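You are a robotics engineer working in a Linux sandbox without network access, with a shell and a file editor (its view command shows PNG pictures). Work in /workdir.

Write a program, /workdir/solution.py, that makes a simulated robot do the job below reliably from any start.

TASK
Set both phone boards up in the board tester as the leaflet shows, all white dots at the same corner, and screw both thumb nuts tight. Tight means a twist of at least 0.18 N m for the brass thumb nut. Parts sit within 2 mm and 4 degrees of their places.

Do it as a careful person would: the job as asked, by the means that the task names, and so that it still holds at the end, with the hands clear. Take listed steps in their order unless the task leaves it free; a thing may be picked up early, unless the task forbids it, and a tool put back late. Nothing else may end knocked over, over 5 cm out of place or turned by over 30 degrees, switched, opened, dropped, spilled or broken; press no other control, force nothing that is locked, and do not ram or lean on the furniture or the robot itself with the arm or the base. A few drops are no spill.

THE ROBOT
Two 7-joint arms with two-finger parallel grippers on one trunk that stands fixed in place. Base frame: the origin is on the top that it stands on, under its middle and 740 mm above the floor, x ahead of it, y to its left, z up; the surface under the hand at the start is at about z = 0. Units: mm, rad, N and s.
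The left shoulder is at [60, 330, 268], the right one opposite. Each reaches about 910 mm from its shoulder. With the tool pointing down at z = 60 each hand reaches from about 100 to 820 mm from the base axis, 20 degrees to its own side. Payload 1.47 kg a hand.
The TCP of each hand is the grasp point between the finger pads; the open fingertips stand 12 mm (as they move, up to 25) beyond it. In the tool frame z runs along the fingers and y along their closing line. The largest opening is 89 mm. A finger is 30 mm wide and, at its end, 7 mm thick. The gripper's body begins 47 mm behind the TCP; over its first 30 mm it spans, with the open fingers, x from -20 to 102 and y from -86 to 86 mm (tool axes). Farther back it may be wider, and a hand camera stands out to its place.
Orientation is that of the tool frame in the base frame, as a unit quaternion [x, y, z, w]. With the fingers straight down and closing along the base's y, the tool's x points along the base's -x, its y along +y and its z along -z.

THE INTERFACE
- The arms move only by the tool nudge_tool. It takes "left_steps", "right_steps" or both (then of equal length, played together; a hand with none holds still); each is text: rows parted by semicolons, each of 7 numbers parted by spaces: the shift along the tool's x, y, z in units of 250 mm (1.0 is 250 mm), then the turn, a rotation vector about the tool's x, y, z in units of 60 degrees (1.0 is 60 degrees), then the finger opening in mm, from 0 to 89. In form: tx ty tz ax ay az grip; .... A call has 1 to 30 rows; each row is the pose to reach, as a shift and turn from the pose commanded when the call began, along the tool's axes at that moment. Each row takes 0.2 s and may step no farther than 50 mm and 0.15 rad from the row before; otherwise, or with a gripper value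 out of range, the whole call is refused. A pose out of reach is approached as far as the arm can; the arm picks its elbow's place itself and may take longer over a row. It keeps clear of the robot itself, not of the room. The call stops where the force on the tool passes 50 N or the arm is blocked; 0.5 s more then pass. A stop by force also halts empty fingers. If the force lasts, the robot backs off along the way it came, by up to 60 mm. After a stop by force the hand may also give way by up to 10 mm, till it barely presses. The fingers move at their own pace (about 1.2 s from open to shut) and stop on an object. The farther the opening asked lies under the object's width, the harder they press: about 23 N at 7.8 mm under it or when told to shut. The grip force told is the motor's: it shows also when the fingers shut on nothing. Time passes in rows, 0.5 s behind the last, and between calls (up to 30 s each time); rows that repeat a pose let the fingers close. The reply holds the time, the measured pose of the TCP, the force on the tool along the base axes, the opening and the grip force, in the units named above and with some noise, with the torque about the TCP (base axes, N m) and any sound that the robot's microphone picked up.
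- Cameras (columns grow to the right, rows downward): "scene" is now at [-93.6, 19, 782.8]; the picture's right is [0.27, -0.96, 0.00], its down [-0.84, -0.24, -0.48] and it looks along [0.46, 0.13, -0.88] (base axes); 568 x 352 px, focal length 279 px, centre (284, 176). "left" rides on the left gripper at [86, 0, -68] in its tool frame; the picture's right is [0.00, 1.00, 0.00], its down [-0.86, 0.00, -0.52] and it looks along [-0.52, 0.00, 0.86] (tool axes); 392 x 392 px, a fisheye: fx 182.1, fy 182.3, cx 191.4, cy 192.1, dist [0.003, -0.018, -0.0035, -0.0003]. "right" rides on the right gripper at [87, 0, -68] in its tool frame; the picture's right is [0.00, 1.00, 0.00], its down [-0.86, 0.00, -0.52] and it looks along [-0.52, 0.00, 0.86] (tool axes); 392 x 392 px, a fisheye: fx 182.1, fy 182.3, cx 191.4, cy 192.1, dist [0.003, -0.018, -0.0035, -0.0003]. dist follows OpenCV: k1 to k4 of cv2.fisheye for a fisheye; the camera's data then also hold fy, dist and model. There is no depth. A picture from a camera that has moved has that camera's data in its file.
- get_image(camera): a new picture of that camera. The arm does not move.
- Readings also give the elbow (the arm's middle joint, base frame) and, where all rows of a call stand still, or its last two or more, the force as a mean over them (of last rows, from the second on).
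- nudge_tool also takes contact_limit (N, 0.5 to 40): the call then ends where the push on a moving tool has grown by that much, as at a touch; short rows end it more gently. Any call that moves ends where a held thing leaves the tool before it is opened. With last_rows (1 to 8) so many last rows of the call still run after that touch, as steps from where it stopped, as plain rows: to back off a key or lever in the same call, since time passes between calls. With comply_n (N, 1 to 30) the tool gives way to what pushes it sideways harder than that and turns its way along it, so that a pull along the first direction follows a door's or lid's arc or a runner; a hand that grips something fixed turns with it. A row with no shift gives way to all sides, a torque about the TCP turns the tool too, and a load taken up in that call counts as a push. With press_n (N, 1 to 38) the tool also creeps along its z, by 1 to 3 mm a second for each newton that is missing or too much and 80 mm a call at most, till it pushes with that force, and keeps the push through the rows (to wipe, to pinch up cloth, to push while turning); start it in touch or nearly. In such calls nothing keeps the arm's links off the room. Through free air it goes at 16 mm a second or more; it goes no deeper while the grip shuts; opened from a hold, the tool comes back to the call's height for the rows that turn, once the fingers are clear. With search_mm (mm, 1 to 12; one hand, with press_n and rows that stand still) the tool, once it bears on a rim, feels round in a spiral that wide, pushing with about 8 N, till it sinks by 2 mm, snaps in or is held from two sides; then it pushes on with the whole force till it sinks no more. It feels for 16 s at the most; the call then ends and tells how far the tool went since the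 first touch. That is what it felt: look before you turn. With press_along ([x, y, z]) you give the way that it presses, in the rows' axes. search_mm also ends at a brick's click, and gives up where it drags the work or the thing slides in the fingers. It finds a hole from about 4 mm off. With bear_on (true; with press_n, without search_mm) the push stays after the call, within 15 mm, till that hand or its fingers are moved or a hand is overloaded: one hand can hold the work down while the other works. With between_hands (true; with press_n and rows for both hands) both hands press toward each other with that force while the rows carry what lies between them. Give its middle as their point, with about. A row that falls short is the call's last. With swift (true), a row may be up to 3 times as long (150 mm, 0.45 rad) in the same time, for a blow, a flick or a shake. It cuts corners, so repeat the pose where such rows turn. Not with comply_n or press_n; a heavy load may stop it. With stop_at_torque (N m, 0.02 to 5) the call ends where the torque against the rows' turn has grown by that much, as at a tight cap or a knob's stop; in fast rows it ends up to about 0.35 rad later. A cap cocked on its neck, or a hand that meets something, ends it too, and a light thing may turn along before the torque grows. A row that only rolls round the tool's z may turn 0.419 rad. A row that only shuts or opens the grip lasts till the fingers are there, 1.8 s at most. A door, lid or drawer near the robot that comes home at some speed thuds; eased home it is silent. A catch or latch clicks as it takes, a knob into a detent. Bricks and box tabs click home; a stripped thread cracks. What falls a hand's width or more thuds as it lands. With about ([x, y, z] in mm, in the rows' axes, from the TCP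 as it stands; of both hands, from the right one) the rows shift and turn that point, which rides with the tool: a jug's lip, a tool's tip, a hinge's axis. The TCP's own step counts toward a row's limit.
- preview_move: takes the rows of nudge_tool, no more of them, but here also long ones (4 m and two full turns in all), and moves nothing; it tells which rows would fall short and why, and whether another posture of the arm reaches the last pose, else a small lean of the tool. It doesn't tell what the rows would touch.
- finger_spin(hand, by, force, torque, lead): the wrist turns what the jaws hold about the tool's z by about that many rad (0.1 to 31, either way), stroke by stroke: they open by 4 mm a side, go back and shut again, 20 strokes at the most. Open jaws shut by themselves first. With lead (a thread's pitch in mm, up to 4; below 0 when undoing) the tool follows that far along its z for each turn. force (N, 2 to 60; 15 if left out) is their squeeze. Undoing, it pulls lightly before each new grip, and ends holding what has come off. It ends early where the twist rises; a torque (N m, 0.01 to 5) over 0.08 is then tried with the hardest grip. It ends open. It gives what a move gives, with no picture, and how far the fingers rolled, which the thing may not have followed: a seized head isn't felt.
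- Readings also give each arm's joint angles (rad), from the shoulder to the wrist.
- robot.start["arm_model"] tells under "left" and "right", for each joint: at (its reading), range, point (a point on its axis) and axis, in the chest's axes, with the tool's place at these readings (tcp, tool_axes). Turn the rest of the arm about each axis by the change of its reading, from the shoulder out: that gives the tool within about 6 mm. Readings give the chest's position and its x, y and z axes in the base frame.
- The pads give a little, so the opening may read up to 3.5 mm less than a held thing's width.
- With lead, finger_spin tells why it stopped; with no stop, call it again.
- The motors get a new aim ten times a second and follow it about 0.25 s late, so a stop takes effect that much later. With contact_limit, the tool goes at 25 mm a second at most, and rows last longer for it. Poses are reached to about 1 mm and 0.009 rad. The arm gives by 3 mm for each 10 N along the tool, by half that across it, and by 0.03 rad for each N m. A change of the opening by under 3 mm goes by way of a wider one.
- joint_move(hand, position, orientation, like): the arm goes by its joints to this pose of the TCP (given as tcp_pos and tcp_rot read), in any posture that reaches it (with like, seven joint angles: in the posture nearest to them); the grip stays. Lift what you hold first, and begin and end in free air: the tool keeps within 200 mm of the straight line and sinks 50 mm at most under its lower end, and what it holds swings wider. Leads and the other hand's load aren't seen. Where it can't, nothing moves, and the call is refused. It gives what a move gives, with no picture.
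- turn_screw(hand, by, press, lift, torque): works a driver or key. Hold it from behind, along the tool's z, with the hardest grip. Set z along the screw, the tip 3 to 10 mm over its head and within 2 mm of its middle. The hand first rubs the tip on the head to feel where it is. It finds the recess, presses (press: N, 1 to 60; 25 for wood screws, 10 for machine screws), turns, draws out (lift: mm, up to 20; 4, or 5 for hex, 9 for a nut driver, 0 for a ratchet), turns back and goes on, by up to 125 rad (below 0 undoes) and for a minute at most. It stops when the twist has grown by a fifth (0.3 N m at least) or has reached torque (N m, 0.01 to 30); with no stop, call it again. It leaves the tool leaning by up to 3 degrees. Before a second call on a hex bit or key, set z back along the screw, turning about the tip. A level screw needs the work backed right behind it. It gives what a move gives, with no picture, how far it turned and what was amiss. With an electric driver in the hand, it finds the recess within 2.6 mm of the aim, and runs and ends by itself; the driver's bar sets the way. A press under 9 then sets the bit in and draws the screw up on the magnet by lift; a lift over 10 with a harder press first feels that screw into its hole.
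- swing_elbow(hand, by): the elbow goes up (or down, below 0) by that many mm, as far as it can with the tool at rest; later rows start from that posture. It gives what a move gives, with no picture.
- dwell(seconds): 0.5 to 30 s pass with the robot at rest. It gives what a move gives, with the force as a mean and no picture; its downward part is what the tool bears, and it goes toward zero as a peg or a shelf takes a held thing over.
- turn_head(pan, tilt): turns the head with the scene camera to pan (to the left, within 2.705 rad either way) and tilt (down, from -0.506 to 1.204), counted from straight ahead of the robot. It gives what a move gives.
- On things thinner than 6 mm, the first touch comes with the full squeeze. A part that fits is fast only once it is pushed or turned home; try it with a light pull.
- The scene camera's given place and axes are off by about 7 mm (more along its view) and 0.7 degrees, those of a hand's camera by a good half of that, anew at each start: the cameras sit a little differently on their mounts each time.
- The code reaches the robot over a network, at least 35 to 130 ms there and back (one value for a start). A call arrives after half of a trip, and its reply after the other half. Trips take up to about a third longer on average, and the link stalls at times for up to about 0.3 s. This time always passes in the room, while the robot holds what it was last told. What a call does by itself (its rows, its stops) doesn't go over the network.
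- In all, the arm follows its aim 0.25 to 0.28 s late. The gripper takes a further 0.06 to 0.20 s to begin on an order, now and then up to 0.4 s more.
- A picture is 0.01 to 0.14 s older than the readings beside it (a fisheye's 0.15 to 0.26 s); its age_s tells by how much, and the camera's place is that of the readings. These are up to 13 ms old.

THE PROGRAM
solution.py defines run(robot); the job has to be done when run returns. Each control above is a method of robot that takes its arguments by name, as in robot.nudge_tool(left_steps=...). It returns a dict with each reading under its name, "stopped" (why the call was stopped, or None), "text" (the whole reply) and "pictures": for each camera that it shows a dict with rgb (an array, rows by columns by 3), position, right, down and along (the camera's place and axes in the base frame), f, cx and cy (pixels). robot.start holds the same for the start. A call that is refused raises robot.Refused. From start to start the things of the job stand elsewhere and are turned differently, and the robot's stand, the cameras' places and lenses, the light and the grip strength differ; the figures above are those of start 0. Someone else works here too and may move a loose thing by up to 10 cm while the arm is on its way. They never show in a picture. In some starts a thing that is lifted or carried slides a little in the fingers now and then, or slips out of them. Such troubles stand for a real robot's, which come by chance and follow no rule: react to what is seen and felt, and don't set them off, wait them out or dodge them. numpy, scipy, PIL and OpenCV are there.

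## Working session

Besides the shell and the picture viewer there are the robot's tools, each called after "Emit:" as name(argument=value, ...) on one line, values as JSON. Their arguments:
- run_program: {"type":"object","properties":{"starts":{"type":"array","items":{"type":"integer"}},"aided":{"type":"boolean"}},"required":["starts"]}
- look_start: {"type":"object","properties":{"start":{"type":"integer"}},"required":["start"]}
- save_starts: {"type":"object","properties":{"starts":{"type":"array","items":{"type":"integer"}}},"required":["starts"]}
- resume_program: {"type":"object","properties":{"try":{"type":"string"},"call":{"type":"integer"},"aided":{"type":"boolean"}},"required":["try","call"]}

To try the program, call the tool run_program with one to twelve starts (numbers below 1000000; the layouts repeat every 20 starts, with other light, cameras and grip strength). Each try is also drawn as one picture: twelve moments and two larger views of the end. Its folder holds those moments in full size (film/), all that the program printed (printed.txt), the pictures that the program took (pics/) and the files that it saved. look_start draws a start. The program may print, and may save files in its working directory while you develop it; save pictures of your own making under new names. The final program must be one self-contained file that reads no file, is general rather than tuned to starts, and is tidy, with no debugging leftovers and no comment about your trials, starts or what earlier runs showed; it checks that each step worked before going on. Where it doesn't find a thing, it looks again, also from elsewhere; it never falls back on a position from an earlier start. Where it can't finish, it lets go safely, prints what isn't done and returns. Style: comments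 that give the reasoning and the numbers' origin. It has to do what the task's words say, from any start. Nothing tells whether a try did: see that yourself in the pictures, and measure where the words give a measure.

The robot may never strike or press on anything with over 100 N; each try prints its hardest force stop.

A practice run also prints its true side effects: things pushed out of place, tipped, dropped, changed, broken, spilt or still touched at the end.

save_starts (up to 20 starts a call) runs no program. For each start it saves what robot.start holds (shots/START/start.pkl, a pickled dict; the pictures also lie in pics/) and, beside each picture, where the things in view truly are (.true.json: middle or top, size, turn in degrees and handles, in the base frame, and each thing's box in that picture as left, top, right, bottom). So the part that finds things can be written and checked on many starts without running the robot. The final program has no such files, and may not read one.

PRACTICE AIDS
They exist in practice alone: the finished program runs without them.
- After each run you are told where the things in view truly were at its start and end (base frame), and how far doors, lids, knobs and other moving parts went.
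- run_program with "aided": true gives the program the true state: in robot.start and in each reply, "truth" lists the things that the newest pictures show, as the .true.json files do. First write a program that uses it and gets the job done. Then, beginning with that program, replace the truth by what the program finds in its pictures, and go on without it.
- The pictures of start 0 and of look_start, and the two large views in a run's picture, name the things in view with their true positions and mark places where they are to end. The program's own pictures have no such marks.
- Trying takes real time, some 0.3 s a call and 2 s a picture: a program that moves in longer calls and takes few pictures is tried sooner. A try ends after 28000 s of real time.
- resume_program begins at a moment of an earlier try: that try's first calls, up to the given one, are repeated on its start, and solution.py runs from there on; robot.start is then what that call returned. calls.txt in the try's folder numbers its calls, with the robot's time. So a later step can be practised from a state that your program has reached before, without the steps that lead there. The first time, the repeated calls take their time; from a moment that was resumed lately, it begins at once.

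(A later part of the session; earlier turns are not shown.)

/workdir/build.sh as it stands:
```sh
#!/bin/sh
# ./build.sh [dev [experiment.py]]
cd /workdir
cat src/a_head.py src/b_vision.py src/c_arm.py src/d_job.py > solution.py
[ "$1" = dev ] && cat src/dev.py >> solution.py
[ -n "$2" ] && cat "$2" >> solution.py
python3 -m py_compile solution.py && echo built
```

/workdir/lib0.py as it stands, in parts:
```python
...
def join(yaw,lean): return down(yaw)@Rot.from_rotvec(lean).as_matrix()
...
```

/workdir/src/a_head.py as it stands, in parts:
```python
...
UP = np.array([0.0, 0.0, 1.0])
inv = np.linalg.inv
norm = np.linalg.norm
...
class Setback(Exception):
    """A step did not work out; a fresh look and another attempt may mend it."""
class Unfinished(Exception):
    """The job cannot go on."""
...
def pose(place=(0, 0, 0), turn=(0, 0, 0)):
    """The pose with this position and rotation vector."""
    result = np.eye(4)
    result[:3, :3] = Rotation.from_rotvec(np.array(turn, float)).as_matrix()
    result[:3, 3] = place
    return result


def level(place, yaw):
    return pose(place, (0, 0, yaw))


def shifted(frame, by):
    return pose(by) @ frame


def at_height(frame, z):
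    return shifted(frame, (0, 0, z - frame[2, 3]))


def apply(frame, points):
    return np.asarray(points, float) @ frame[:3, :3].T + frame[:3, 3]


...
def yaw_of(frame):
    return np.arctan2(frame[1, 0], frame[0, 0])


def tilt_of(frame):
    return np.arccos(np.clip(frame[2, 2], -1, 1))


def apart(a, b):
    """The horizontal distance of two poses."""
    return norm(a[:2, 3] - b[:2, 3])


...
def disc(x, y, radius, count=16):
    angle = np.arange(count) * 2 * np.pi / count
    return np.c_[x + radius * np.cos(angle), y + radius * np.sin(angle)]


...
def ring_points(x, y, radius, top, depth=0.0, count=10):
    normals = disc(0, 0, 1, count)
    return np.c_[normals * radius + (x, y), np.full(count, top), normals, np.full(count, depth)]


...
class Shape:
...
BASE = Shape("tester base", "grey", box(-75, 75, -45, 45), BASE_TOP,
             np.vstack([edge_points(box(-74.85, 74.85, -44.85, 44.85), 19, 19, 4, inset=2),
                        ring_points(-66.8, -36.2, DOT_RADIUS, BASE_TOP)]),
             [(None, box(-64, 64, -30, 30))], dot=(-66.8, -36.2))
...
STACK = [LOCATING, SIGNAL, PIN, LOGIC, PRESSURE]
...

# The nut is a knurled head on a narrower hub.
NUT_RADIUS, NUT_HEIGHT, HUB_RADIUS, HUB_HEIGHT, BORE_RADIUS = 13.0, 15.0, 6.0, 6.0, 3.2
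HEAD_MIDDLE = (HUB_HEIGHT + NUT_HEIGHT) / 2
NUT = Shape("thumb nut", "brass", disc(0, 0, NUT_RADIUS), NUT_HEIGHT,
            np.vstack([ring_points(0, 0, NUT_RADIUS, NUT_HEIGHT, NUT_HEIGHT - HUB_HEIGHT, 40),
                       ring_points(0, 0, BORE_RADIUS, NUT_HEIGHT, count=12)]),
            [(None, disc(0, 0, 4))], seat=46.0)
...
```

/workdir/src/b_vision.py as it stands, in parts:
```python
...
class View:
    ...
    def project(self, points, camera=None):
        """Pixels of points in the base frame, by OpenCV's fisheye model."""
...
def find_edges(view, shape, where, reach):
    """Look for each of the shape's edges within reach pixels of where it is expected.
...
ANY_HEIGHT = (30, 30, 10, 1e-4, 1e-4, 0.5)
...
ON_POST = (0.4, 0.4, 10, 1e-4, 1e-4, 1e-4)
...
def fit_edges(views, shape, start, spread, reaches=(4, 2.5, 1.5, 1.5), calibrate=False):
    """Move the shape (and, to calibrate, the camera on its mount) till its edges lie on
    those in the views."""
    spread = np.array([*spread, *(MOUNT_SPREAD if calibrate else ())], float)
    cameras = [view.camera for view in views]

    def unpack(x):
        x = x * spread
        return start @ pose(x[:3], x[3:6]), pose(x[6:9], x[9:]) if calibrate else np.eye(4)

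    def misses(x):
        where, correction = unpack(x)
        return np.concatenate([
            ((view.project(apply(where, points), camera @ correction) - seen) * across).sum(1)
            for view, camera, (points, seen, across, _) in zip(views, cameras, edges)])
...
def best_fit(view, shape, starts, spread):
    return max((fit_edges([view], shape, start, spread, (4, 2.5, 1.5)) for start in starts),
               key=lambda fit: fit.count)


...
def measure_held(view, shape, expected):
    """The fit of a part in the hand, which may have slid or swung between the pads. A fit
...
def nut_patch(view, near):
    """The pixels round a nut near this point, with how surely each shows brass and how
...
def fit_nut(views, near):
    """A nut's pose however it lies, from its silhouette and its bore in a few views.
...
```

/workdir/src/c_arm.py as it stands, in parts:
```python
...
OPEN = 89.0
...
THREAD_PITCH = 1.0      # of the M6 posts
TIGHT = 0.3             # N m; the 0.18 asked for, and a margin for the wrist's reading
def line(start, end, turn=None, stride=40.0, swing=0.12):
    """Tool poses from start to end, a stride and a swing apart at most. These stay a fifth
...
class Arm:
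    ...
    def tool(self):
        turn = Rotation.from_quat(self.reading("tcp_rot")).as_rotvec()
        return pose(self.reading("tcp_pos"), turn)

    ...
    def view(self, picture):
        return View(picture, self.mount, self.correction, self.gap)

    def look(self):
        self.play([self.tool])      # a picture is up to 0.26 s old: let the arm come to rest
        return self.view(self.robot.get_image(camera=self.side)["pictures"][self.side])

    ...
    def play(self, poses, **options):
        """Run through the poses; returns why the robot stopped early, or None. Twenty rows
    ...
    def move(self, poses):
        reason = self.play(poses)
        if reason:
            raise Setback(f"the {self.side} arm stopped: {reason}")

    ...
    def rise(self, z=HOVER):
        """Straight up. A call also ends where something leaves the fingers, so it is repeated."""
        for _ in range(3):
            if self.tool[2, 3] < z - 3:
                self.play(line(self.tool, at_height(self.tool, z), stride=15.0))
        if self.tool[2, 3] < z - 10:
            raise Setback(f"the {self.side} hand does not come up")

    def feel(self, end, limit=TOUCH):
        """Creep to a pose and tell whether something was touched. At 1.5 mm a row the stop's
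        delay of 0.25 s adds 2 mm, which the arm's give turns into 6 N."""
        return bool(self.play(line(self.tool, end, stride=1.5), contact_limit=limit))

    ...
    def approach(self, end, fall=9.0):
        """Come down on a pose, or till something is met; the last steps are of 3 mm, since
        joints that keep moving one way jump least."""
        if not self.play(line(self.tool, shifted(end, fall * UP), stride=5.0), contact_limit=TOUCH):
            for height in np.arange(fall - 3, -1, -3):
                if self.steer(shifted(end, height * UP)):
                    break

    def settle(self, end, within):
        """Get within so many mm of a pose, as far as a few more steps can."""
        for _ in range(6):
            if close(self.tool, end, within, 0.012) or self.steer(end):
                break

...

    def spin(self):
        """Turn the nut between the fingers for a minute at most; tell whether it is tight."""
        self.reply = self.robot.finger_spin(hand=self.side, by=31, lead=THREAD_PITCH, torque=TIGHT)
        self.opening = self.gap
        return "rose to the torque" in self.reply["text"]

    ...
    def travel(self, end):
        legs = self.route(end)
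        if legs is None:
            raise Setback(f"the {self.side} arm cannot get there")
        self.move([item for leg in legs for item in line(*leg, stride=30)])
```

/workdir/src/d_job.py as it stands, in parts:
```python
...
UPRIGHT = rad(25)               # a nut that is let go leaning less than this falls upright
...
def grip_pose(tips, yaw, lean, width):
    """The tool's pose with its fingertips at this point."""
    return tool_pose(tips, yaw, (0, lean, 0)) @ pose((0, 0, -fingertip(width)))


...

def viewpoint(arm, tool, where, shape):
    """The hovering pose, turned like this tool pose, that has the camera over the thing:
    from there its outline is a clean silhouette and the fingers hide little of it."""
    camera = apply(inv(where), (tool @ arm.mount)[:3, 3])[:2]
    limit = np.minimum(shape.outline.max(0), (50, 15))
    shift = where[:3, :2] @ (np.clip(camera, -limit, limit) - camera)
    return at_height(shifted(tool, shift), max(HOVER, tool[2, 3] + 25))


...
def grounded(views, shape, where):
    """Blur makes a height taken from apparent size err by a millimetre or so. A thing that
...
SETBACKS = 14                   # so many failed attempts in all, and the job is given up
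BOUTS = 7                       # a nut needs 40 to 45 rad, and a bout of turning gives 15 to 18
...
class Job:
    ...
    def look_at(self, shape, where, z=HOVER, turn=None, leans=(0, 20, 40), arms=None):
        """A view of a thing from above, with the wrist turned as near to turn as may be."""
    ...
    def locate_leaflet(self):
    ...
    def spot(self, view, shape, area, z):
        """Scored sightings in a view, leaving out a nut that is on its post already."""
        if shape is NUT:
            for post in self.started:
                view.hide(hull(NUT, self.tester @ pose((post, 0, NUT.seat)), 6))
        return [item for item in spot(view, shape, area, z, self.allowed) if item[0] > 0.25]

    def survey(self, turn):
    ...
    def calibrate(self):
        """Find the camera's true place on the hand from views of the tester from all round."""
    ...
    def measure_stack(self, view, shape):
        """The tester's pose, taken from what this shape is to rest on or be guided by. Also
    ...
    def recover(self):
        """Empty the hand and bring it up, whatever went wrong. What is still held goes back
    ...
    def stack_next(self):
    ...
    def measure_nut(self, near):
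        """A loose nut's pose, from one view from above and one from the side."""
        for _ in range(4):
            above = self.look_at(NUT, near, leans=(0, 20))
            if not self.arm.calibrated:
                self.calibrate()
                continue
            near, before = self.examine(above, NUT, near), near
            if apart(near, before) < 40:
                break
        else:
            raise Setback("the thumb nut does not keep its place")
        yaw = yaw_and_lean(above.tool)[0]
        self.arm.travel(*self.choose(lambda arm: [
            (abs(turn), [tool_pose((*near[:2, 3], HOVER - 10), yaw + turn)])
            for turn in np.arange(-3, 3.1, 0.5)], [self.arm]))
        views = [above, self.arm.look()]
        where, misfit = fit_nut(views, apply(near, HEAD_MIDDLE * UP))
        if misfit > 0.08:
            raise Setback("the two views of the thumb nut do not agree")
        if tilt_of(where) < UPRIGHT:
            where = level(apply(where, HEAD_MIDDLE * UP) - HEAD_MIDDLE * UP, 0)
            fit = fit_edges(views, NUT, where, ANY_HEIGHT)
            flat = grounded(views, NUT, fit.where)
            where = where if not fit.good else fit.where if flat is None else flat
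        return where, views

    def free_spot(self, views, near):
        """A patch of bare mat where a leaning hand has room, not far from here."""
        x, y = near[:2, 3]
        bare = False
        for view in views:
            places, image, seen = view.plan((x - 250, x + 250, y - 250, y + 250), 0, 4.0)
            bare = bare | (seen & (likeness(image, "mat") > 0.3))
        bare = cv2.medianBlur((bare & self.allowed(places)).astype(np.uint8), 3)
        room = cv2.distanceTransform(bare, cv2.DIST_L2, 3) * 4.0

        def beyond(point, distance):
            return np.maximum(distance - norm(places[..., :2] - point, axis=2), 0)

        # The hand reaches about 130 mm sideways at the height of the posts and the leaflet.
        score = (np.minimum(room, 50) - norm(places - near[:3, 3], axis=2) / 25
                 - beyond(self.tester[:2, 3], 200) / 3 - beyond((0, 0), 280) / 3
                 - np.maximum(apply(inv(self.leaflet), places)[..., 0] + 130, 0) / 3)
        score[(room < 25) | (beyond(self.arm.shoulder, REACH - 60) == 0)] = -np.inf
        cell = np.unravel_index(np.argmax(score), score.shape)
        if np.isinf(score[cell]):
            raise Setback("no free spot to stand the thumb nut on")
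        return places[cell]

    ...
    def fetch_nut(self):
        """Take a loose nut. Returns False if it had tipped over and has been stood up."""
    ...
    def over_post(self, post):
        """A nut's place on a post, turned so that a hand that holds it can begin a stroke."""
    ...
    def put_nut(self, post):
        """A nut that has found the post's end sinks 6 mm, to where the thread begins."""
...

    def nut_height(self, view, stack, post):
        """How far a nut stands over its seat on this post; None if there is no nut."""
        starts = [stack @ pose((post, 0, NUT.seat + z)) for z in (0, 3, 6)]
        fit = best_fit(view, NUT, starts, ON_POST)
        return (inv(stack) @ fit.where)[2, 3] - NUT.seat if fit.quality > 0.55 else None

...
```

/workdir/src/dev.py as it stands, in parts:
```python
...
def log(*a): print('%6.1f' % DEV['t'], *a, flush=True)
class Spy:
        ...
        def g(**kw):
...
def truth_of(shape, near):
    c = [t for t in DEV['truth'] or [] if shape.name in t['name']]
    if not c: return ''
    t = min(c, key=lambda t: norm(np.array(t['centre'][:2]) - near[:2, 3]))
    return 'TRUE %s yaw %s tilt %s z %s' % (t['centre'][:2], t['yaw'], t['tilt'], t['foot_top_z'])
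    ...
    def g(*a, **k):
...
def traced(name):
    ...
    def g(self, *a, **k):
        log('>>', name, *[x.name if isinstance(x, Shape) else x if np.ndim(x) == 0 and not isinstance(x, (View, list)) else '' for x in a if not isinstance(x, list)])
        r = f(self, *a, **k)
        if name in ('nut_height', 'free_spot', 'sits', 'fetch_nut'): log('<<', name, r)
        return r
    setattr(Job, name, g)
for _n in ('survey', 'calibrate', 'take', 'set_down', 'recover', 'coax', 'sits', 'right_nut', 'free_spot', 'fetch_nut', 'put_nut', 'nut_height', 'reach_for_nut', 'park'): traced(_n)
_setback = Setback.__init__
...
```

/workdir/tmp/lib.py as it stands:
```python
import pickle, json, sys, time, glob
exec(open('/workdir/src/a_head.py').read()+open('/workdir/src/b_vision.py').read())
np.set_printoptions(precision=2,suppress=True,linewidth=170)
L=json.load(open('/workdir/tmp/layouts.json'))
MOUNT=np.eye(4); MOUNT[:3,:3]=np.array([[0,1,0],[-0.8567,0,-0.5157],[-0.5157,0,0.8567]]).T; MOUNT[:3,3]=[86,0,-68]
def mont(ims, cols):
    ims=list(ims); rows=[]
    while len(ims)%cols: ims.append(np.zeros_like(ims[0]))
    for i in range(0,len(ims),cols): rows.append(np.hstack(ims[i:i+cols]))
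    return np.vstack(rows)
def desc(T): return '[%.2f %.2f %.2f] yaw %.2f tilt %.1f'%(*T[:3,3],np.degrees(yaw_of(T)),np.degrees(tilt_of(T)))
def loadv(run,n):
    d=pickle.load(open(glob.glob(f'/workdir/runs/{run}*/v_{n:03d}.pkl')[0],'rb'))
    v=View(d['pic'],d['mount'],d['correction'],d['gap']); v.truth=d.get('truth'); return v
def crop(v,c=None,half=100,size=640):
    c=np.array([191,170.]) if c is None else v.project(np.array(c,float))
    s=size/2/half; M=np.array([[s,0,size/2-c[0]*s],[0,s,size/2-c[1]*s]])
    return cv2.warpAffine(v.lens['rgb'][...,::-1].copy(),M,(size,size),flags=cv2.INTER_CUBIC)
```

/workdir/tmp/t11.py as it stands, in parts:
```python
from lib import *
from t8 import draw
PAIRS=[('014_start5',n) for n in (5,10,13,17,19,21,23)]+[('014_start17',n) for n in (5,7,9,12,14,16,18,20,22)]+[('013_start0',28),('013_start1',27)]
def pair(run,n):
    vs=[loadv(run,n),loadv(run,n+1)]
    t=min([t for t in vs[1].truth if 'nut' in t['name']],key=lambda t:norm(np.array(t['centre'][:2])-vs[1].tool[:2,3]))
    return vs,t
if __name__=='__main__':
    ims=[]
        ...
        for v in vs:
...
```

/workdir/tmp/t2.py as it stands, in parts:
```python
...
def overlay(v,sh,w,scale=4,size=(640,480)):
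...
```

```bash
cd /workdir && cat > tmp/t12.py <<'EOF'
from lib import *
from t11 import PAIRS,pair
from t8 import draw
for run,n in PAIRS:
    vs,t=pair(run,n); near=np.array(t['centre'],float)+(2,-2,3)
    patches=[nut_patch(v,near) for v in vs]
    centre=least_squares(lambda p: np.concatenate([v.project(p)-pa[0] for v,pa in zip(vs,patches)]),near).x
    best=max((fit_edges(vs,NUT,level((*centre[:2],z),0),ANY_HEIGHT) for z in (0,9,17)),key=lambda f:f.count)
    q1=[fit_edges([v],NUT,best.where,(.01,.01,.01,1e-4,1e-4,1e-4),(1.5,)) for v in vs]
    w,m=fit_nut(vs,near)
    print(run,n,'true',t['centre'],'tilt',t['tilt'],t['foot_top_z'],'| c',centre,'| up',best.where[:3,3],'q %.2f n %d'%(best.quality,best.count),['%.2f/%d'%(f.quality,f.count) for f in q1],'| tilt %.0f m %.3f'%(np.degrees(tilt_of(w)),m),'base %.0f'%norm(vs[0].camera[:3,3]-vs[1].camera[:3,3]))
EOF
python3 tmp/t12.py
```

```text
014_start5 5 true [533.0, -56.0, 13.0] tilt 90 [-3.0, 29.0] | c [534.04 -55.12  13.76] | up [533.31 -55.12   1.09] q 0.49 n 39 ['0.39/17', '0.57/20'] | tilt 86 m 0.021 base 92
014_start5 10 true [205.0, -55.0, 8.0] tilt 0 [0.0, 15.0] | c [204.03 -54.81   9.97] | up [204.15 -54.85   0.25] q 1.00 n 87 ['0.38/20', '0.80/28'] | tilt 18 m 0.023 base 76
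014_start5 13 true [304.0, 27.0, 8.0] tilt 0 [0.0, 15.0] | c [304.11  27.56  10.24] | up [304.17  27.38   0.29] q 0.95 n 83 ['0.40/21', '0.86/30'] | tilt 20 m 0.020 base 74
014_start5 17 true [300.0, -38.0, 8.0] tilt 0 [0.0, 15.0] | c [299.07 -38.     9.97] | up [299.66 -38.02   0.61] q 0.99 n 72 ['0.53/20', '0.89/31'] | tilt 18 m 0.017 base 52
014_start5 19 true [331.0, -62.0, 8.0] tilt 180 [0.0, 15.0] | c [331.   -61.02   4.67] | up [330.65 -60.96  -4.78] q 0.80 n 70 ['0.65/34', '0.51/18'] | tilt 177 m 0.039 base 76
014_start5 21 true [299.0, -116.0, 13.0] tilt 90 [-5.0, 31.0] | c [ 297.88 -114.5     8.12] | up [ 301.42 -117.8     3.23] q 0.61 n 46 ['0.51/18', '0.53/20'] | tilt 95 m 0.008 base 26
014_start5 23 true [268.0, -166.0, 8.0] tilt 0 [0.0, 15.0] | c [ 267.14 -164.72    8.95] | up [ 267.52 -165.07   -0.12] q 1.00 n 75 ['0.47/19', '0.71/25'] | tilt 18 m 0.016 base 55
014_start17 5 true [405.0, -82.0, 12.0] tilt 55 [-6.0, 29.0] | c [406.38 -81.87  10.57] | up [407.41 -82.74   2.46] q 0.50 n 40 ['0.58/26', '0.34/12'] | tilt 57 m 0.035 base 61
014_start17 7 true [405.0, -82.0, 12.0] tilt 55 [-6.0, 29.0] | c [407.19 -82.51  13.45] | up [407.59 -82.59   5.13] q 0.65 n 46 ['0.47/17', '0.37/13'] | tilt 64 m 0.036 base 88
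014_start17 9 true [311.0, -194.0, 8.0] tilt 0 [0.0, 15.0] | c [ 312.08 -193.26   11.03] | up [ 312.37 -193.44    0.93] q 0.97 n 72 ['0.93/37', '0.83/29'] | tilt 15 m 0.023 base 51
014_start17 12 true [388.0, -154.0, 11.0] tilt 44 [-6.0, 28.0] | c [ 388.48 -154.34   10.03] | up [ 388.94 -154.16   -2.87] q 0.49 n 43 ['0.54/28', '0.43/15'] | tilt 51 m 0.021 base 67
014_start17 14 true [313.0, -195.0, 8.0] tilt 0 [0.0, 15.0] | c [ 314.12 -195.59   11.52] | up [ 314.26 -195.81    1.61] q 0.95 n 83 ['0.27/14', '0.71/25'] | tilt 5 m 0.022 base 77
014_start17 16 true [310.0, -39.0, 22.0] tilt 90 [6.0, 38.0] | c [311.65 -39.92  21.69] | up [312.64 -38.03  -2.98] q 0.59 n 51 ['0.37/19', '0.49/17'] | tilt 86 m 0.030 base 79
014_start17 18 true [315.0, -175.0, 8.0] tilt 0 [0.0, 15.0] | c [ 315.7  -174.71   11.69] | up [ 315.65 -174.5     0.78] q 0.91 n 79 ['0.54/28', '0.66/23'] | tilt 168 m 0.028 base 66
014_start17 20 true [286.0, -226.0, 13.0] tilt 90 [-3.0, 29.0] | c [ 287.92 -224.68   13.87] | up [ 284.84 -230.22    9.85] q 0.70 n 49 ['0.58/21', '0.57/20'] | tilt 89 m 0.051 base 18
014_start17 22 true [257.0, -266.0, 8.0] tilt 0 [0.0, 15.0] | c [ 257.83 -266.47   11.68] | up [ 257.96 -266.41    1.43] q 0.93 n 71 ['0.71/29', '0.69/24'] | tilt 165 m 0.028 base 55
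013_start0 28 true [493.0, -173.0, 17.0] tilt 0 [9.0, 24.0] | c [ 493.3  -172.87   19.26] | up [ 493.03 -173.29    9.14] q 0.87 n 76 ['0.39/19', '0.71/27'] | tilt 2 m 0.019 base 70
013_start1 27 true [437.0, -215.0, 17.0] tilt 0 [9.0, 24.0] | c [ 437.13 -214.03   17.92] | up [ 436.62 -214.81    8.52] q 0.96 n 86 ['0.42/22', '0.68/26'] | tilt 17 m 0.023 base 77
```

```bash
cd /workdir && grep -n "SLIDE thumb\|measure_held thumb" -B2 runs/013_start*/printed.txt runs/014_start*/printed.txt | cut -c1-220 | head -30; cat > tmp/t13.py <<'EOF'
from lib import *
from t11 import PAIRS,pair
ims=[]
for i in (1,3,9,16,4,17):
    vs,t=pair(*PAIRS[i])
    for v in vs: ims.append(crop(v,t['centre'],22,320))
cv2.imwrite('tmp/a.png',mont(ims,4))
EOF
python3 tmp/t13.py
```

```text
runs/013_start0/printed.txt-170- 330.2   grip 18.0 gap 25.6 force 22.4 F [0.0, 0.6, 0.5] z 41.4
runs/013_start0/printed.txt-171- 330.9 #293 look 30 left [493.3 -173.7 41.6] yaw -100.9 lean [-0.1 -0.2] j7 -62 elbow z 406
runs/013_start0/printed.txt:172: 330.9    measure_held thumb nut [493.70 -174.22 9.13] yaw -101.03 tilt 3.5 q 0.89 n 31 TRUE [493.0, -173.0] yaw -91.0 tilt 0 z [9.0, 24.0] 
runs/013_start0/printed.txt-173- 330.9 BIAS [-0.78 -0.84 0.05] yaw -0.00 tilt 3.5
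runs/013_start0/printed.txt-174- 336.7 #298 look 31 left [262.4 69.8 103.0] yaw -97.3 lean [ 0.1 -0.1] j7 -36 elbow z 561
runs/013_start0/printed.txt:175: 336.7    measure_held thumb nut [262.84 69.14 70.57] yaw -97.34 tilt 3.6 q 0.89 n 31 TRUE [262.0, 71.0] yaw -87.0 tilt 0 z [70.0, 85.0] 
--
runs/013_start1/printed.txt-166- 285.1   grip 18.0 gap 25.3 force 27.5 F [-1.2, 0.9, -1.2] z 40.0
runs/013_start1/printed.txt-167- 285.9 #276 look 29 left [436.7 -213.8 40.2] yaw -89.9 lean [ 0.1 -0.1] j7 -50 elbow z 394
runs/013_start1/printed.txt:168: 285.9    measure_held thumb nut [436.21 -215.22 8.44] yaw -89.99 tilt 3.4 q 1.00 n 34 TRUE [437.0, -215.0] yaw 73.0 tilt 0 z [9.0, 24.0] 
runs/013_start1/printed.txt-169- 285.9 BIAS [-0.42 0.37 0.03] yaw -0.01 tilt 3.4
runs/013_start1/printed.txt-170- 291.9 #281 look 30 left [300.8 101.9 102.1] yaw -81.4 lean [ 0.1 -0.2] j7 -19 elbow z 554
runs/013_start1/printed.txt:171: 291.9    measure_held thumb nut [300.58 100.22 70.58] yaw -81.59 tilt 3.4 q 1.00 n 34 TRUE [301.0, 101.0] yaw 82.0 tilt 0 z [71.0, 86.0] 
--
runs/014_start17/printed.txt-64- 120.4 << fetch_nut True
runs/014_start17/printed.txt-65- 124.8 #111 look 11 left [283.5 108.8 102.7] yaw 25.3 lean [-0.   0.1] j7 78 elbow z 560
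runs/014_start17/printed.txt:66: 124.8    measure_held thumb nut [281.59 108.07 70.00] yaw 25.37 tilt 2.8 q 1.00 n 34 TRUE [282.0, 108.0] yaw -51.0 tilt 0 z [71.0, 86.0] 
runs/014_start17/printed.txt:67: 124.8 SLIDE thumb nut [-2.07 0.08 -0.40] yaw -0.01 tilt 2.8 q 1.00
--
runs/014_start5/printed.txt-48- 102.7 << fetch_nut True
runs/014_start5/printed.txt-49- 106.3 #84 look 9 left [344.3 49.8 102.1] yaw 28.4 lean [0.1 0. ] j7 74 elbow z 560
runs/014_start5/printed.txt:50: 106.3    measure_held thumb nut [343.36 48.42 70.65] yaw 28.54 tilt 0.4 q 1.00 n 35 TRUE [347.0, 50.0] yaw 100.0 tilt 0 z [74.0, 89.0] 
runs/014_start5/printed.txt:51: 106.3 SLIDE thumb nut [-1.27 -0.79 -0.01] yaw -0.00 tilt 0.0 q 1.00
```

View /workdir/tmp/a.png

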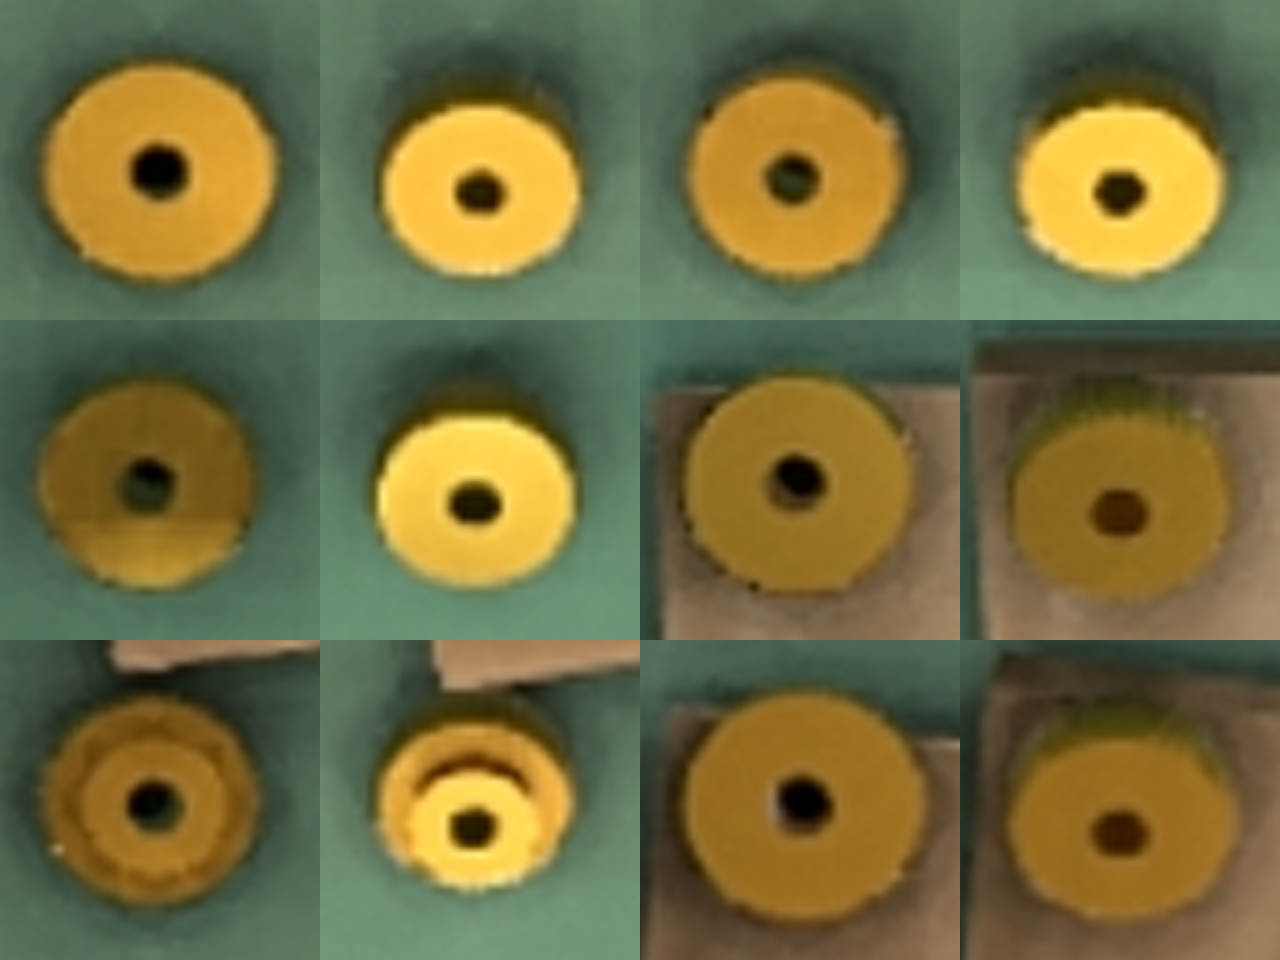

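```bash
cd /workdir && cat > tmp/t14.py <<'EOF'
from lib import *
from t11 import PAIRS,pair
RND=(30,30,10,1e-4,1e-4,1e-4)
def nut(R,B):
    return Shape("thumb nut","brass",disc(0,0,13),15,np.vstack([ring_points(0,0,R,15,9,40),ring_points(0,0,B,15,count=12)]),[])
P=[pair(*p) for p in PAIRS]
for R,B in ((13,3.2),(12.7,3.2),(12.5,3.1),(12.3,3.1),(12.1,3.1)):
    out=[]
    for vs,t in P:
        if t['tilt']: continue
        f=fit_edges(vs,nut(R,B),level((*t['centre'][:2],t['foot_top_z'][0]),0),RND)
        out.append((f.quality,f.where[2,3]-t['foot_top_z'][0]))
    print(R,B,np.array(out).T)
# radial offsets per view kind
for vs,t in P:
    if t['tilt']: continue
    sh=nut(12.5,3.1)
    f=fit_edges(vs,sh,level((*t['centre'][:2],t['foot_top_z'][0]),0),(30,30,.01,1e-4,1e-4,1e-4))
    for v in vs:
        pts,seen,across,clear=find_edges(v,sh,f.where,2.5)
        px=v.project(apply(f.where,pts)); out=v.project(apply(f.where,pts*(1.01,1.01,1)))-px
        d=((seen-px)*across).sum(1)/(out*across).sum(1)*0.01*norm(pts[:,:2],axis=1)
        big=norm(pts[:,:2],axis=1)>5
        print('   rim %.2f±%.2f bore %.2f±%.2f'%(12.5+np.median(d[big]),d[big].std(),3.1+np.median(d[~big]),d[~big].std()),end='')
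    print()
EOF
python3 tmp/t14.py
```

```text
13 3.2 [[ 0.75  0.79  0.85  0.83  0.93  0.69  0.74  0.74  0.7   0.68]
 [-1.91 -1.57 -1.23 -1.97 -0.54 -0.53 -1.2  -0.1  -1.7  -2.16]]
12.7 3.2 [[ 0.9   0.91  0.97  0.99  0.97  0.79  0.82  0.84  0.86  0.92]
 [-0.93 -0.73 -0.31 -1.06  0.43  0.36 -0.05  0.82 -0.95 -1.3 ]]
12.5 3.1 [[ 1.    0.97  1.    1.    0.96  0.94  0.95  0.92  0.92  0.96]
 [-0.33 -0.15  0.31 -0.53  0.91  0.86  0.41  1.43 -0.42 -0.82]]
12.3 3.1 [[ 1.    0.94  0.99  1.    0.93  0.95  0.95  0.97  0.99  0.91]
 [ 0.15  0.42  0.85 -0.14  1.2   1.26  0.9   1.79  0.05 -0.49]]
12.1 3.1 [[ 1.    0.93  0.96  0.99  0.88  0.94  0.93  0.95  0.95  0.82]
 [ 0.67  1.1   1.35  0.26  1.59  1.77  1.46  2.17  0.5  -0.17]]
   rim 12.21±0.19 bore 3.05±0.13   rim 12.54±0.29 bore 3.08±0.15
   rim 12.33±0.26 bore 3.14±0.19   rim 12.60±0.33 bore 3.07±0.20
   rim 12.35±0.20 bore 3.18±0.15   rim 12.60±0.23 bore 3.19±0.19
   rim 12.39±0.18 bore 3.07±0.31   rim 12.40±0.23 bore 3.12±0.11
   rim 12.58±0.37 bore 3.39±0.23   rim 12.59±0.22 bore 3.14±0.24
   rim 12.27±0.22 bore 3.14±0.13   rim 12.84±0.48 bore 3.15±0.59
   rim 12.32±0.28 bore 3.27±0.14   rim 12.80±0.42 bore 2.98±0.52
   rim 12.41±0.31 bore 3.15±0.15   rim 12.82±0.48 bore 3.07±0.61
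   rim 12.20±0.20 bore 3.09±0.12   rim 12.40±0.37 bore 3.17±0.30
   rim 12.30±0.22 bore 3.00±0.39   rim 12.41±0.43 bore 3.14±0.28
```

```bash
cd /workdir && python3 - <<'EOF'
import re
p='src/a_head.py'; s=open(p).read()
s=s.replace('''# The nut is a knurled head on a narrower hub.
NUT_RADIUS, NUT_HEIGHT, HUB_RADIUS, HUB_HEIGHT, BORE_RADIUS = 13.0, 15.0, 6.0, 6.0, 3.2''','''# The nut is a knurled head on a narrower hub. Its top face ends 0.5 mm short of the knurl.
NUT_RADIUS, NUT_HEIGHT, HUB_RADIUS, HUB_HEIGHT, BORE_RADIUS = 13.0, 15.0, 8.0, 6.0, 3.1''')
s=s.replace('''np.vstack([ring_points(0, 0, NUT_RADIUS, NUT_HEIGHT, NUT_HEIGHT - HUB_HEIGHT, 40),''','''np.vstack([ring_points(0, 0, NUT_RADIUS - 0.5, NUT_HEIGHT, NUT_HEIGHT - HUB_HEIGHT, 40),''')
open(p,'w').write(s)
p='src/b_vision.py'; s=open(p).read()
s=s.replace('''    cameras = [view.camera for view in views]

    def unpack''','''    if shape is NUT:
        spread[5] = 1e-4    # a round thing's turn does not show
    cameras = [view.camera for view in views]

    def unpack''')
open(p,'w').write(s)
EOF
python3 tmp/t12.py | cut -c1-250; cat > tmp/t15.py <<'EOF'
from lib import *
from t2 import overlay
ims=[]
for run,n,zt in (('013_start0',30,9),('013_start0',31,70.4),('013_start1',29,9),('013_start1',30,70.9),('014_start17',11,71),('014_start5',9,74)):
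    v=loadv(run,n); t=min([t for t in v.truth if 'nut' in t['name']],key=lambda t:norm(np.array(t['centre'][:2])-v.tool[:2,3]))
    e=level((*v.tool[:2,3],zt),yaw_of(v.tool))
    f=measure_held(v,NUT,e); g=fit_edges([v],NUT,e,ANY_HEIGHT)
    print(run,n,t['centre'],t['foot_top_z'],'held',desc(inv(e)@f.where),'q %.2f n %d'%(f.quality,f.count),'free z',desc(inv(e)@g.where),'q %.2f'%g.quality)
    ims.append(overlay(v,NUT,f.where,size=(420,420)))
cv2.imwrite('tmp/a.png',mont(ims,3))
EOF
python3 tmp/t15.py
```

```text
014_start5 5 true [533.0, -56.0, 13.0] tilt 90 [-3.0, 29.0] | c [534.04 -55.12  13.76] | up [533.34 -55.08   2.76] q 0.54 n 43 ['0.45/20', '0.60/21'] | tilt 86 m 0.019 base 92
014_start5 10 true [205.0, -55.0, 8.0] tilt 0 [0.0, 15.0] | c [204.03 -54.81   9.97] | up [204.04 -54.87  -0.33] q 1.00 n 87 ['1.00/52', '1.00/35'] | tilt 15 m 0.023 base 76
014_start5 13 true [304.0, 27.0, 8.0] tilt 0 [0.0, 15.0] | c [304.11  27.56  10.24] | up [304.08  27.37  -0.15] q 0.97 n 84 ['0.96/50', '0.97/34'] | tilt 16 m 0.020 base 74
014_start5 17 true [300.0, -38.0, 8.0] tilt 0 [0.0, 15.0] | c [299.07 -38.     9.97] | up [299.57 -38.03   0.31] q 1.00 n 72 ['1.00/37', '1.00/35'] | tilt 15 m 0.017 base 52
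014_start5 19 true [331.0, -62.0, 8.0] tilt 180 [0.0, 15.0] | c [331.   -61.02   4.67] | up [330.6  -61.01  -5.05] q 0.81 n 70 ['0.92/47', '0.66/23'] | tilt 177 m 0.040 base 76
014_start5 21 true [299.0, -116.0, 13.0] tilt 90 [-5.0, 31.0] | c [ 297.88 -114.5     8.12] | up [ 301.64 -117.93    4.03] q 0.55 n 41 ['0.57/20', '0.53/21'] | tilt 96 m 0.007 base 26
014_start5 23 true [268.0, -166.0, 8.0] tilt 0 [0.0, 15.0] | c [ 267.14 -164.72    8.95] | up [ 267.49 -165.06   -0.53] q 1.00 n 74 ['1.00/39', '1.00/35'] | tilt 15 m 0.016 base 55
014_start17 5 true [405.0, -82.0, 12.0] tilt 55 [-6.0, 29.0] | c [406.38 -81.87  10.57] | up [407.03 -83.02   4.89] q 0.44 n 35 ['0.50/22', '0.37/13'] | tilt 61 m 0.033 base 61
014_start17 7 true [405.0, -82.0, 12.0] tilt 55 [-6.0, 29.0] | c [407.19 -82.51  13.45] | up [407.28 -82.35   3.15] q 0.65 n 46 ['0.67/24', '0.63/22'] | tilt 65 m 0.036 base 88
014_start17 9 true [311.0, -194.0, 8.0] tilt 0 [0.0, 15.0] | c [ 312.08 -193.26   11.03] | up [ 312.34 -193.42    0.91] q 0.96 n 71 ['0.92/36', '1.00/35'] | tilt 16 m 0.023 base 51
014_start17 12 true [388.0, -154.0, 11.0] tilt 44 [-6.0, 28.0] | c [ 388.48 -154.34   10.03] | up [ 389.39 -154.47    3.64] q 0.48 n 42 ['0.54/28', '0.43/15'] | tilt 52 m 0.019 base 67
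014_start17 14 true [313.0, -195.0, 8.0] tilt 0 [0.0, 15.0] | c [ 314.12 -195.59   11.52] | up [ 314.22 -195.65    0.86] q 0.94 n 82 ['0.92/48', '0.97/34'] | tilt 5 m 0.022 base 77
014_start17 16 true [310.0, -39.0, 22.0] tilt 90 [6.0, 38.0] | c [311.65 -39.92  21.69] | up [312.54 -37.93  -3.96] q 0.58 n 50 ['0.62/32', '0.56/19'] | tilt 86 m 0.029 base 79
014_start17 18 true [315.0, -175.0, 8.0] tilt 0 [0.0, 15.0] | c [ 315.7  -174.71   11.69] | up [ 315.58 -174.54    0.41] q 0.95 n 81 ['0.98/49', '0.91/32'] | tilt 16 m 0.029 base 66
014_start17 20 true [286.0, -226.0, 13.0] tilt 90 [-3.0, 29.0] | c [ 287.92 -224.68   13.87] | up [ 285.08 -229.95    9.27] q 0.67 n 47 ['0.66/23', '0.69/24'] | tilt 86 m 0.051 base 18
014_start17 22 true [257.0, -266.0, 8.0] tilt 0 [0.0, 15.0] | c [ 257.83 -266.47   11.68] | up [ 258.07 -266.48    1.43] q 0.92 n 70 ['0.90/37', '0.94/33'] | tilt 165 m 0.028 base 55
013_start0 28 true [493.0, -173.0, 17.0] tilt 0 [9.0, 24.0] | c [ 493.3  -172.87   19.26] | up [ 493.04 -173.19    8.54] q 0.95 n 82 ['0.94/45', '0.89/34'] | tilt 3 m 0.019 base 70
013_start1 27 true [437.0, -215.0, 17.0] tilt 0 [9.0, 24.0] | c [ 437.13 -214.03   17.92] | up [ 436.6  -214.72    8.17] q 0.96 n 87 ['0.96/50', '0.95/37'] | tilt 17 m 0.023 base 77
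013_start0 30 [493.0, -173.0, 17.0] [9.0, 24.0] held [-0.45 0.48 -0.00] yaw 0.00 tilt 0.0 q 0.88 n 29 free z [-1.63 0.47 -1.14] yaw -0.00 tilt 0.0 q 0.94
013_start0 31 [262.0, 71.0, 78.0] [70.0, 85.0] held [-0.38 0.52 -0.01] yaw -0.00 tilt 0.0 q 0.88 n 29 free z [-1.55 0.50 -1.14] yaw 0.00 tilt 0.0 q 0.88
013_start1 29 [437.0, -215.0, 17.0] [9.0, 24.0] held [1.18 -0.56 -0.02] yaw -0.00 tilt 0.0 q 1.00 n 34 free z [-0.57 -0.52 -1.74] yaw 0.00 tilt 0.0 q 1.00
013_start1 30 [301.0, 101.0, 78.0] [71.0, 86.0] held [1.09 -0.52 -0.02] yaw -0.00 tilt 0.0 q 1.00 n 34 free z [-0.41 -0.48 -1.50] yaw 0.00 tilt 0.0 q 1.00
014_start17 11 [282.0, 108.0, 78.0] [71.0, 86.0] held [-1.74 0.20 -0.01] yaw 0.00 tilt 0.0 q 1.00 n 33 free z [-2.59 0.20 -0.91] yaw -0.00 tilt 0.0 q 1.00
014_start5 9 [347.0, 50.0, 82.0] [74.0, 89.0] held [2.01 -0.93 -0.02] yaw -0.00 tilt 0.0 q 1.00 n 35 free z [0.90 -0.92 -1.11] yaw 0.00 tilt 0.0 q 1.00
```

View /workdir/tmp/a.png

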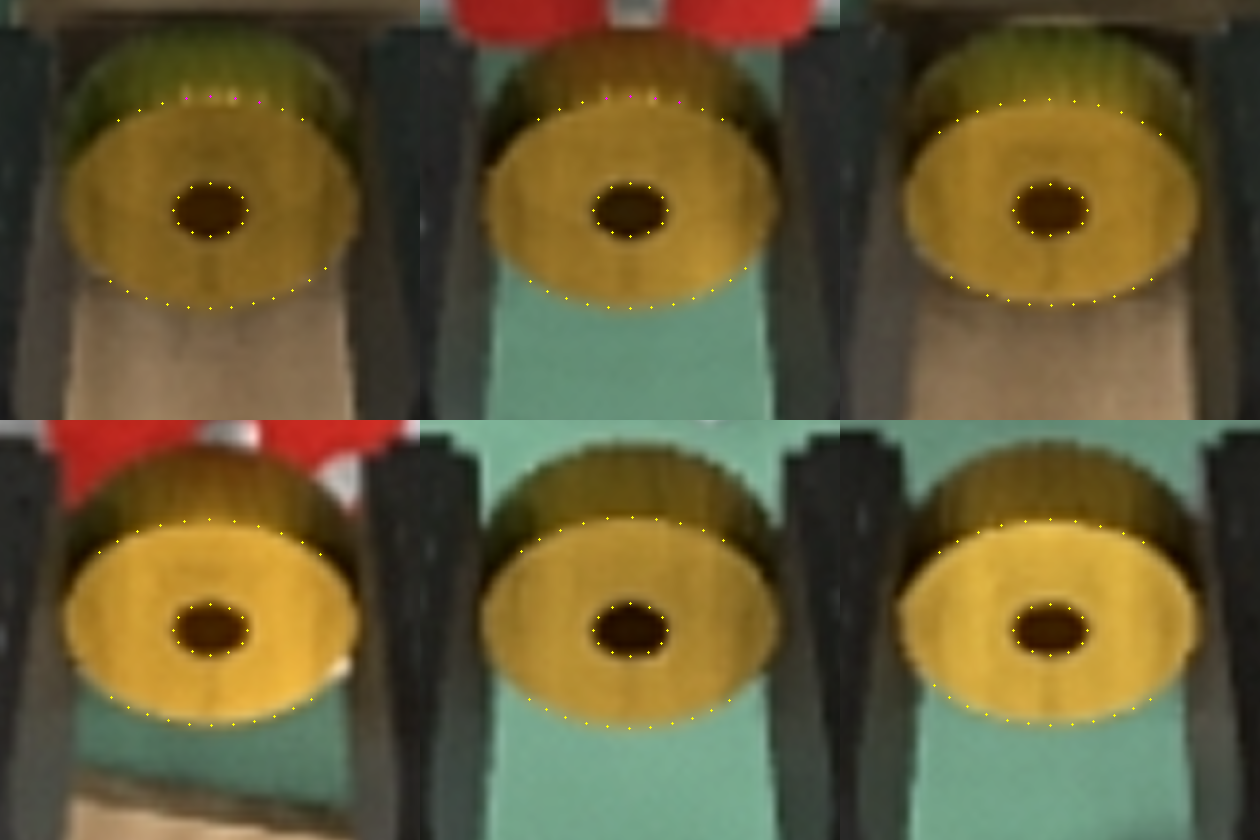

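```bash
cd /workdir && python3 - <<'EOF'
p='src/a_head.py'; s=open(p).read()
s=s.replace("ends 0.5 mm short","ends 0.6 mm short").replace("NUT_RADIUS - 0.5,","NUT_RADIUS - 0.6,")
open(p,'w').write(s)
p='src/d_job.py'; s=open(p).read()
s=s.replace('''def viewpoint(arm, tool, where, shape):''','''def stood_up(nut):
    """The upright pose with the nut's head at the same place."""
    return level(apply(nut, HEAD_MIDDLE * UP) - HEAD_MIDDLE * UP, 0)


def viewpoint(arm, tool, where, shape):''')
s=s.replace('''        for _ in range(4):
            above = self.look_at(NUT, near, leans=(0, 20))''','''        near = stood_up(near)
        for _ in range(4):
            above = self.look_at(NUT, near, leans=(0, 20))''')
s=s.replace("if apart(near, before) < 40:","if apart(near, before) < 20:")
old=s[s.index("        if misfit > 0.08:"):s.index("    def free_spot")]
new='''        # The edges of its top tell best whether it stands upright. Those of a nut that stands
        # on its head fit almost as well, but they put its foot 6 mm under the ground.
        fit = fit_edges(views, NUT, stood_up(where), ANY_HEIGHT)
        flat = grounded(views, NUT, fit.where)
        if fit.quality > 0.85 and flat is not None:
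            return flat, views
        if misfit > 0.08:
            raise Setback("the two views of the thumb nut do not agree")
        if tilt_of(where) < UPRIGHT:
            where = fit.where if fit.good else stood_up(where)
        return where, views

'''
s=s.replace(old,new)
old=s[s.index("    def nut_height"):]
new='''    def inspect_nut(self, post):
        """Look at a nut on its post. Returns how far it stands over its seat, and the tool's
        pose for turning it."""
        arm = self.arm
        grip = self.over_post(post) @ grip_pose((0, 0, HUB_HEIGHT + 2), 0, 0, NUT.width)
        arm.rise()
        arm.grip(OPEN)
        for _ in range(3):
            arm.travel(viewpoint(arm, self.tester @ grip, self.tester, BASE))
            view = arm.look()
            stack, steady = self.measure_stack(view, NUT)
            if steady:
                break
        else:
            raise Setback("the tester does not keep its place")
        seat = stack @ pose((post, 0, NUT.seat))
        fit = best_fit(view, NUT, [shifted(seat, z * UP) for z in (0, 3, 6)], ON_POST)
        if fit.quality < 0.55:
            self.started.discard(post)
            raise Setback("the thumb nut is not on its post")
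        return fit.where[2, 3] - seat[2, 3], stack @ grip

    def reach_for_nut(self, tool):
        """Bring the open fingers round a nut that is on its post."""
        arm = self.arm
        arm.grip(NUT.width + 12)
        arm.move(line(arm.tool, at_height(tool, arm.tool[2, 3])))
        arm.approach(tool)
        if arm.tool[2, 3] > tool[2, 3] + 3:
            raise Setback("the fingers met something on the way to the thumb nut")
        arm.settle(tool, 0.8)

    def tighten_next(self):
        """The hand sinks a little too fast as it turns, so it is set anew for each bout."""
        post = self.to_tighten[0]
        if post in self.started:
            self.reach_for_nut(self.inspect_nut(post)[1])
        elif any(self.fetch_nut() for _ in range(5)):
            self.put_nut(post)
        else:
            raise Setback("the thumb nut does not stay upright")
        for _ in range(BOUTS):
            tight = self.arm.spin()
            height, tool = self.inspect_nut(post)
            if tight and height < 2:
                self.to_tighten.pop(0)
                return
            self.reach_for_nut(tool)
            if tight:
                self.arm.spin(-2 * np.pi)
                raise Setback("the thumb nut jams before it is down")
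        raise Setback("the thumb nut does not come tight")

    # ------------------------------------------------------------------------ the whole

    def step(self):
        """Do the next thing that is to be done."""
        if self.leaflet is None:
            self.locate_leaflet()
        elif not (self.arm and self.arm.calibrated):
            self.calibrate()
        elif self.stacked < len(STACK):
            self.stack_next()
        else:
            self.tighten_next()

    def work(self):
        setbacks, trouble = 0, False
        while self.to_tighten:
            try:
                if trouble:
                    self.recover()
                trouble = False
                self.step()
            except (Setback, self.robot.Refused) as reason:
                setbacks, trouble = setbacks + 1, True
                if setbacks == SETBACKS:
                    raise Unfinished(f"too many attempts failed, the last as {reason}") from reason
                print(f"Trying again: {reason}")

    def stand_clear(self):
        """Leave the hand empty and high over the work."""
        try:
            self.recover()
        except (Setback, self.robot.Refused):
            # What cannot be taken back to its place is set down right under the hand.
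            self.arm.feel(at_height(self.arm.tool, 0))
            self.arm.grip(self.arm.gap + 12)
        if self.arm:
            self.arm.play(line(self.arm.tool, at_height(self.arm.tool, 220), stride=20))

    def left_to_do(self):
        parts = [f"the {shape.name} is not in place" for shape in STACK[self.stacked:]]
        return "; ".join([*parts, f"thumb nuts not made sure of: {len(set(self.to_tighten))}"])


def run(robot):
    job = Job(robot)
    try:
        job.work()
        print("Both boards are set up in the tester and both thumb nuts are tight.")
    except Unfinished as reason:
        print(f"Not finished, as {reason}. Not done: {job.left_to_do()}.")
    finally:
        job.stand_clear()
'''
s=s.replace(old,new)
open(p,'w').write(s)
p='src/c_arm.py'; s=open(p).read()
s=s.replace('''    def spin(self):
        """Turn the nut between the fingers for a minute at most; tell whether it is tight."""
        self.reply = self.robot.finger_spin(hand=self.side, by=31, lead=THREAD_PITCH, torque=TIGHT)''','''    def spin(self, by=31.0):
        """Turn the nut between the fingers for a minute at most; tell whether it is tight."""
        self.reply = self.robot.finger_spin(hand=self.side, by=by, torque=TIGHT,
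                                            lead=THREAD_PITCH * np.sign(by))''')
open(p,'w').write(s)
p='src/dev.py'; s=open(p).read()
s=s.replace("if name in ('nut_height', 'free_spot', 'sits', 'fetch_nut'): log('<<', name, r)","if name in ('free_spot', 'sits', 'fetch_nut'): log('<<', name, r)\n        if name == 'inspect_nut': log('<< nut height %.2f' % r[0], truth_of(NUT, r[1]))")
s=s.replace("'nut_height', 'reach_for_nut'","'inspect_nut', 'reach_for_nut'")
open(p,'w').write(s)
EOF
./build.sh dev; grep -n "finger_spin" -A1 runs/013_start0/printed.txt | cut -c1-700 | head -12
```

```text
built
186: 379.2 #308 finger_spin {'hand': 'left', 'by': 6.3, 'lead': 1.0, 'torque': 0.3} 
187-      t: 379.2 | left_tcp_pos: [261.5, 70.8, 82.3] | left_tcp_rot: [-0.651, 0.759, -0.003, -0.006] | left_wrist_force: [0.0, 0.1, 0.6] | left_mean force: [0.08, 0.06, 0.19] | left_wrist_torque: [-0.03, 0.01, 0.0] | left_finger_gap: 38.4 | left_finger_force: 0.0 | left_joint angles: [1.246, -0.218, -0.36, 2.738, -0.115, 0.606, -0.735] | left_elbow: [73.5, 351.8, 563.5] | fingers rolled: 6.301 | strokes: 4
--
190: 444.1 #310 finger_spin {'hand': 'left', 'by': 25, 'lead': 1.0, 'torque': 0.3} 
191-      t: 444.1 | left_tcp_pos: [261.5, 71.5, 79.0] | left_tcp_rot: [0.568, 0.823, 0.002, -0.004] | left_wrist_force: [0.4, 0.4, -0.1] | left_mean force: [0.13, 0.18, 0.1] | left_wrist_torque: [-0.01, -0.04, -0.01] | left_finger_gap: 38.4 | left_finger_force: 0.1 | left_joint angles: [1.93, -0.367, -1.086, 2.707, -0.522, 0.689, -3.054] | left_elbow: [133.6, 391.7, 549.5] | fingers rolled: 18.326 | strokes: 7
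--
194: 516.0 #312 finger_spin {'hand': 'left', 'by': 25, 'lead': 1.0, 'torque': 0.3} 
195-      t: 516.0 | left_tcp_pos: [261.7, 71.0, 75.7] | left_tcp_rot: [0.567, 0.824, 0.001, -0.003] | left_wrist_force: [0.0, 0.7, 0.0] | left_mean force: [-0.14, 0.3, -0.09] | left_wrist_torque: [0.02, -0.02, -0.01] | left_finger_gap: 38.4 | left_finger_force: 0.1 | left_joint angles: [1.95, -0.354, -1.107, 2.709, -0.52, 0.672, -3.054] | left_elbow: [131.0, 387.6, 550.4] | fingers rolled: 15.01 | strokes: 7 | stopped: it turns too hard, or the strokes slip, at about 0.24 N m
--
198: 555.3 #314 finger_spin {'hand': 'left', 'by': 25, 'lead': 1.0, 'torque': 0.3} 
199-      t: 555.3 | left_tcp_pos: [261.8, 71.5, 74.5] | left_tcp_rot: [-0.34, 0.94, 0.002, -0.002] | left_wrist_force: [0.3, 0.6, -0.3] | left_mean force: [0.03, -0.12, -0.15] | left_wrist_torque: [-0.02, -0.02, -0.03] | left_finger_gap: 38.4 | left_finger_force: 0.0 | left_joint angles: [1.379, -0.195, -0.496, 2.733, -0.162, 0.592, -1.421] | left_elbow: [81.0, 346.3, 565.0] | fingers rolled: 5.428 | strokes: 4 | stopped: the twist at the wrist rose to the torque asked for
```

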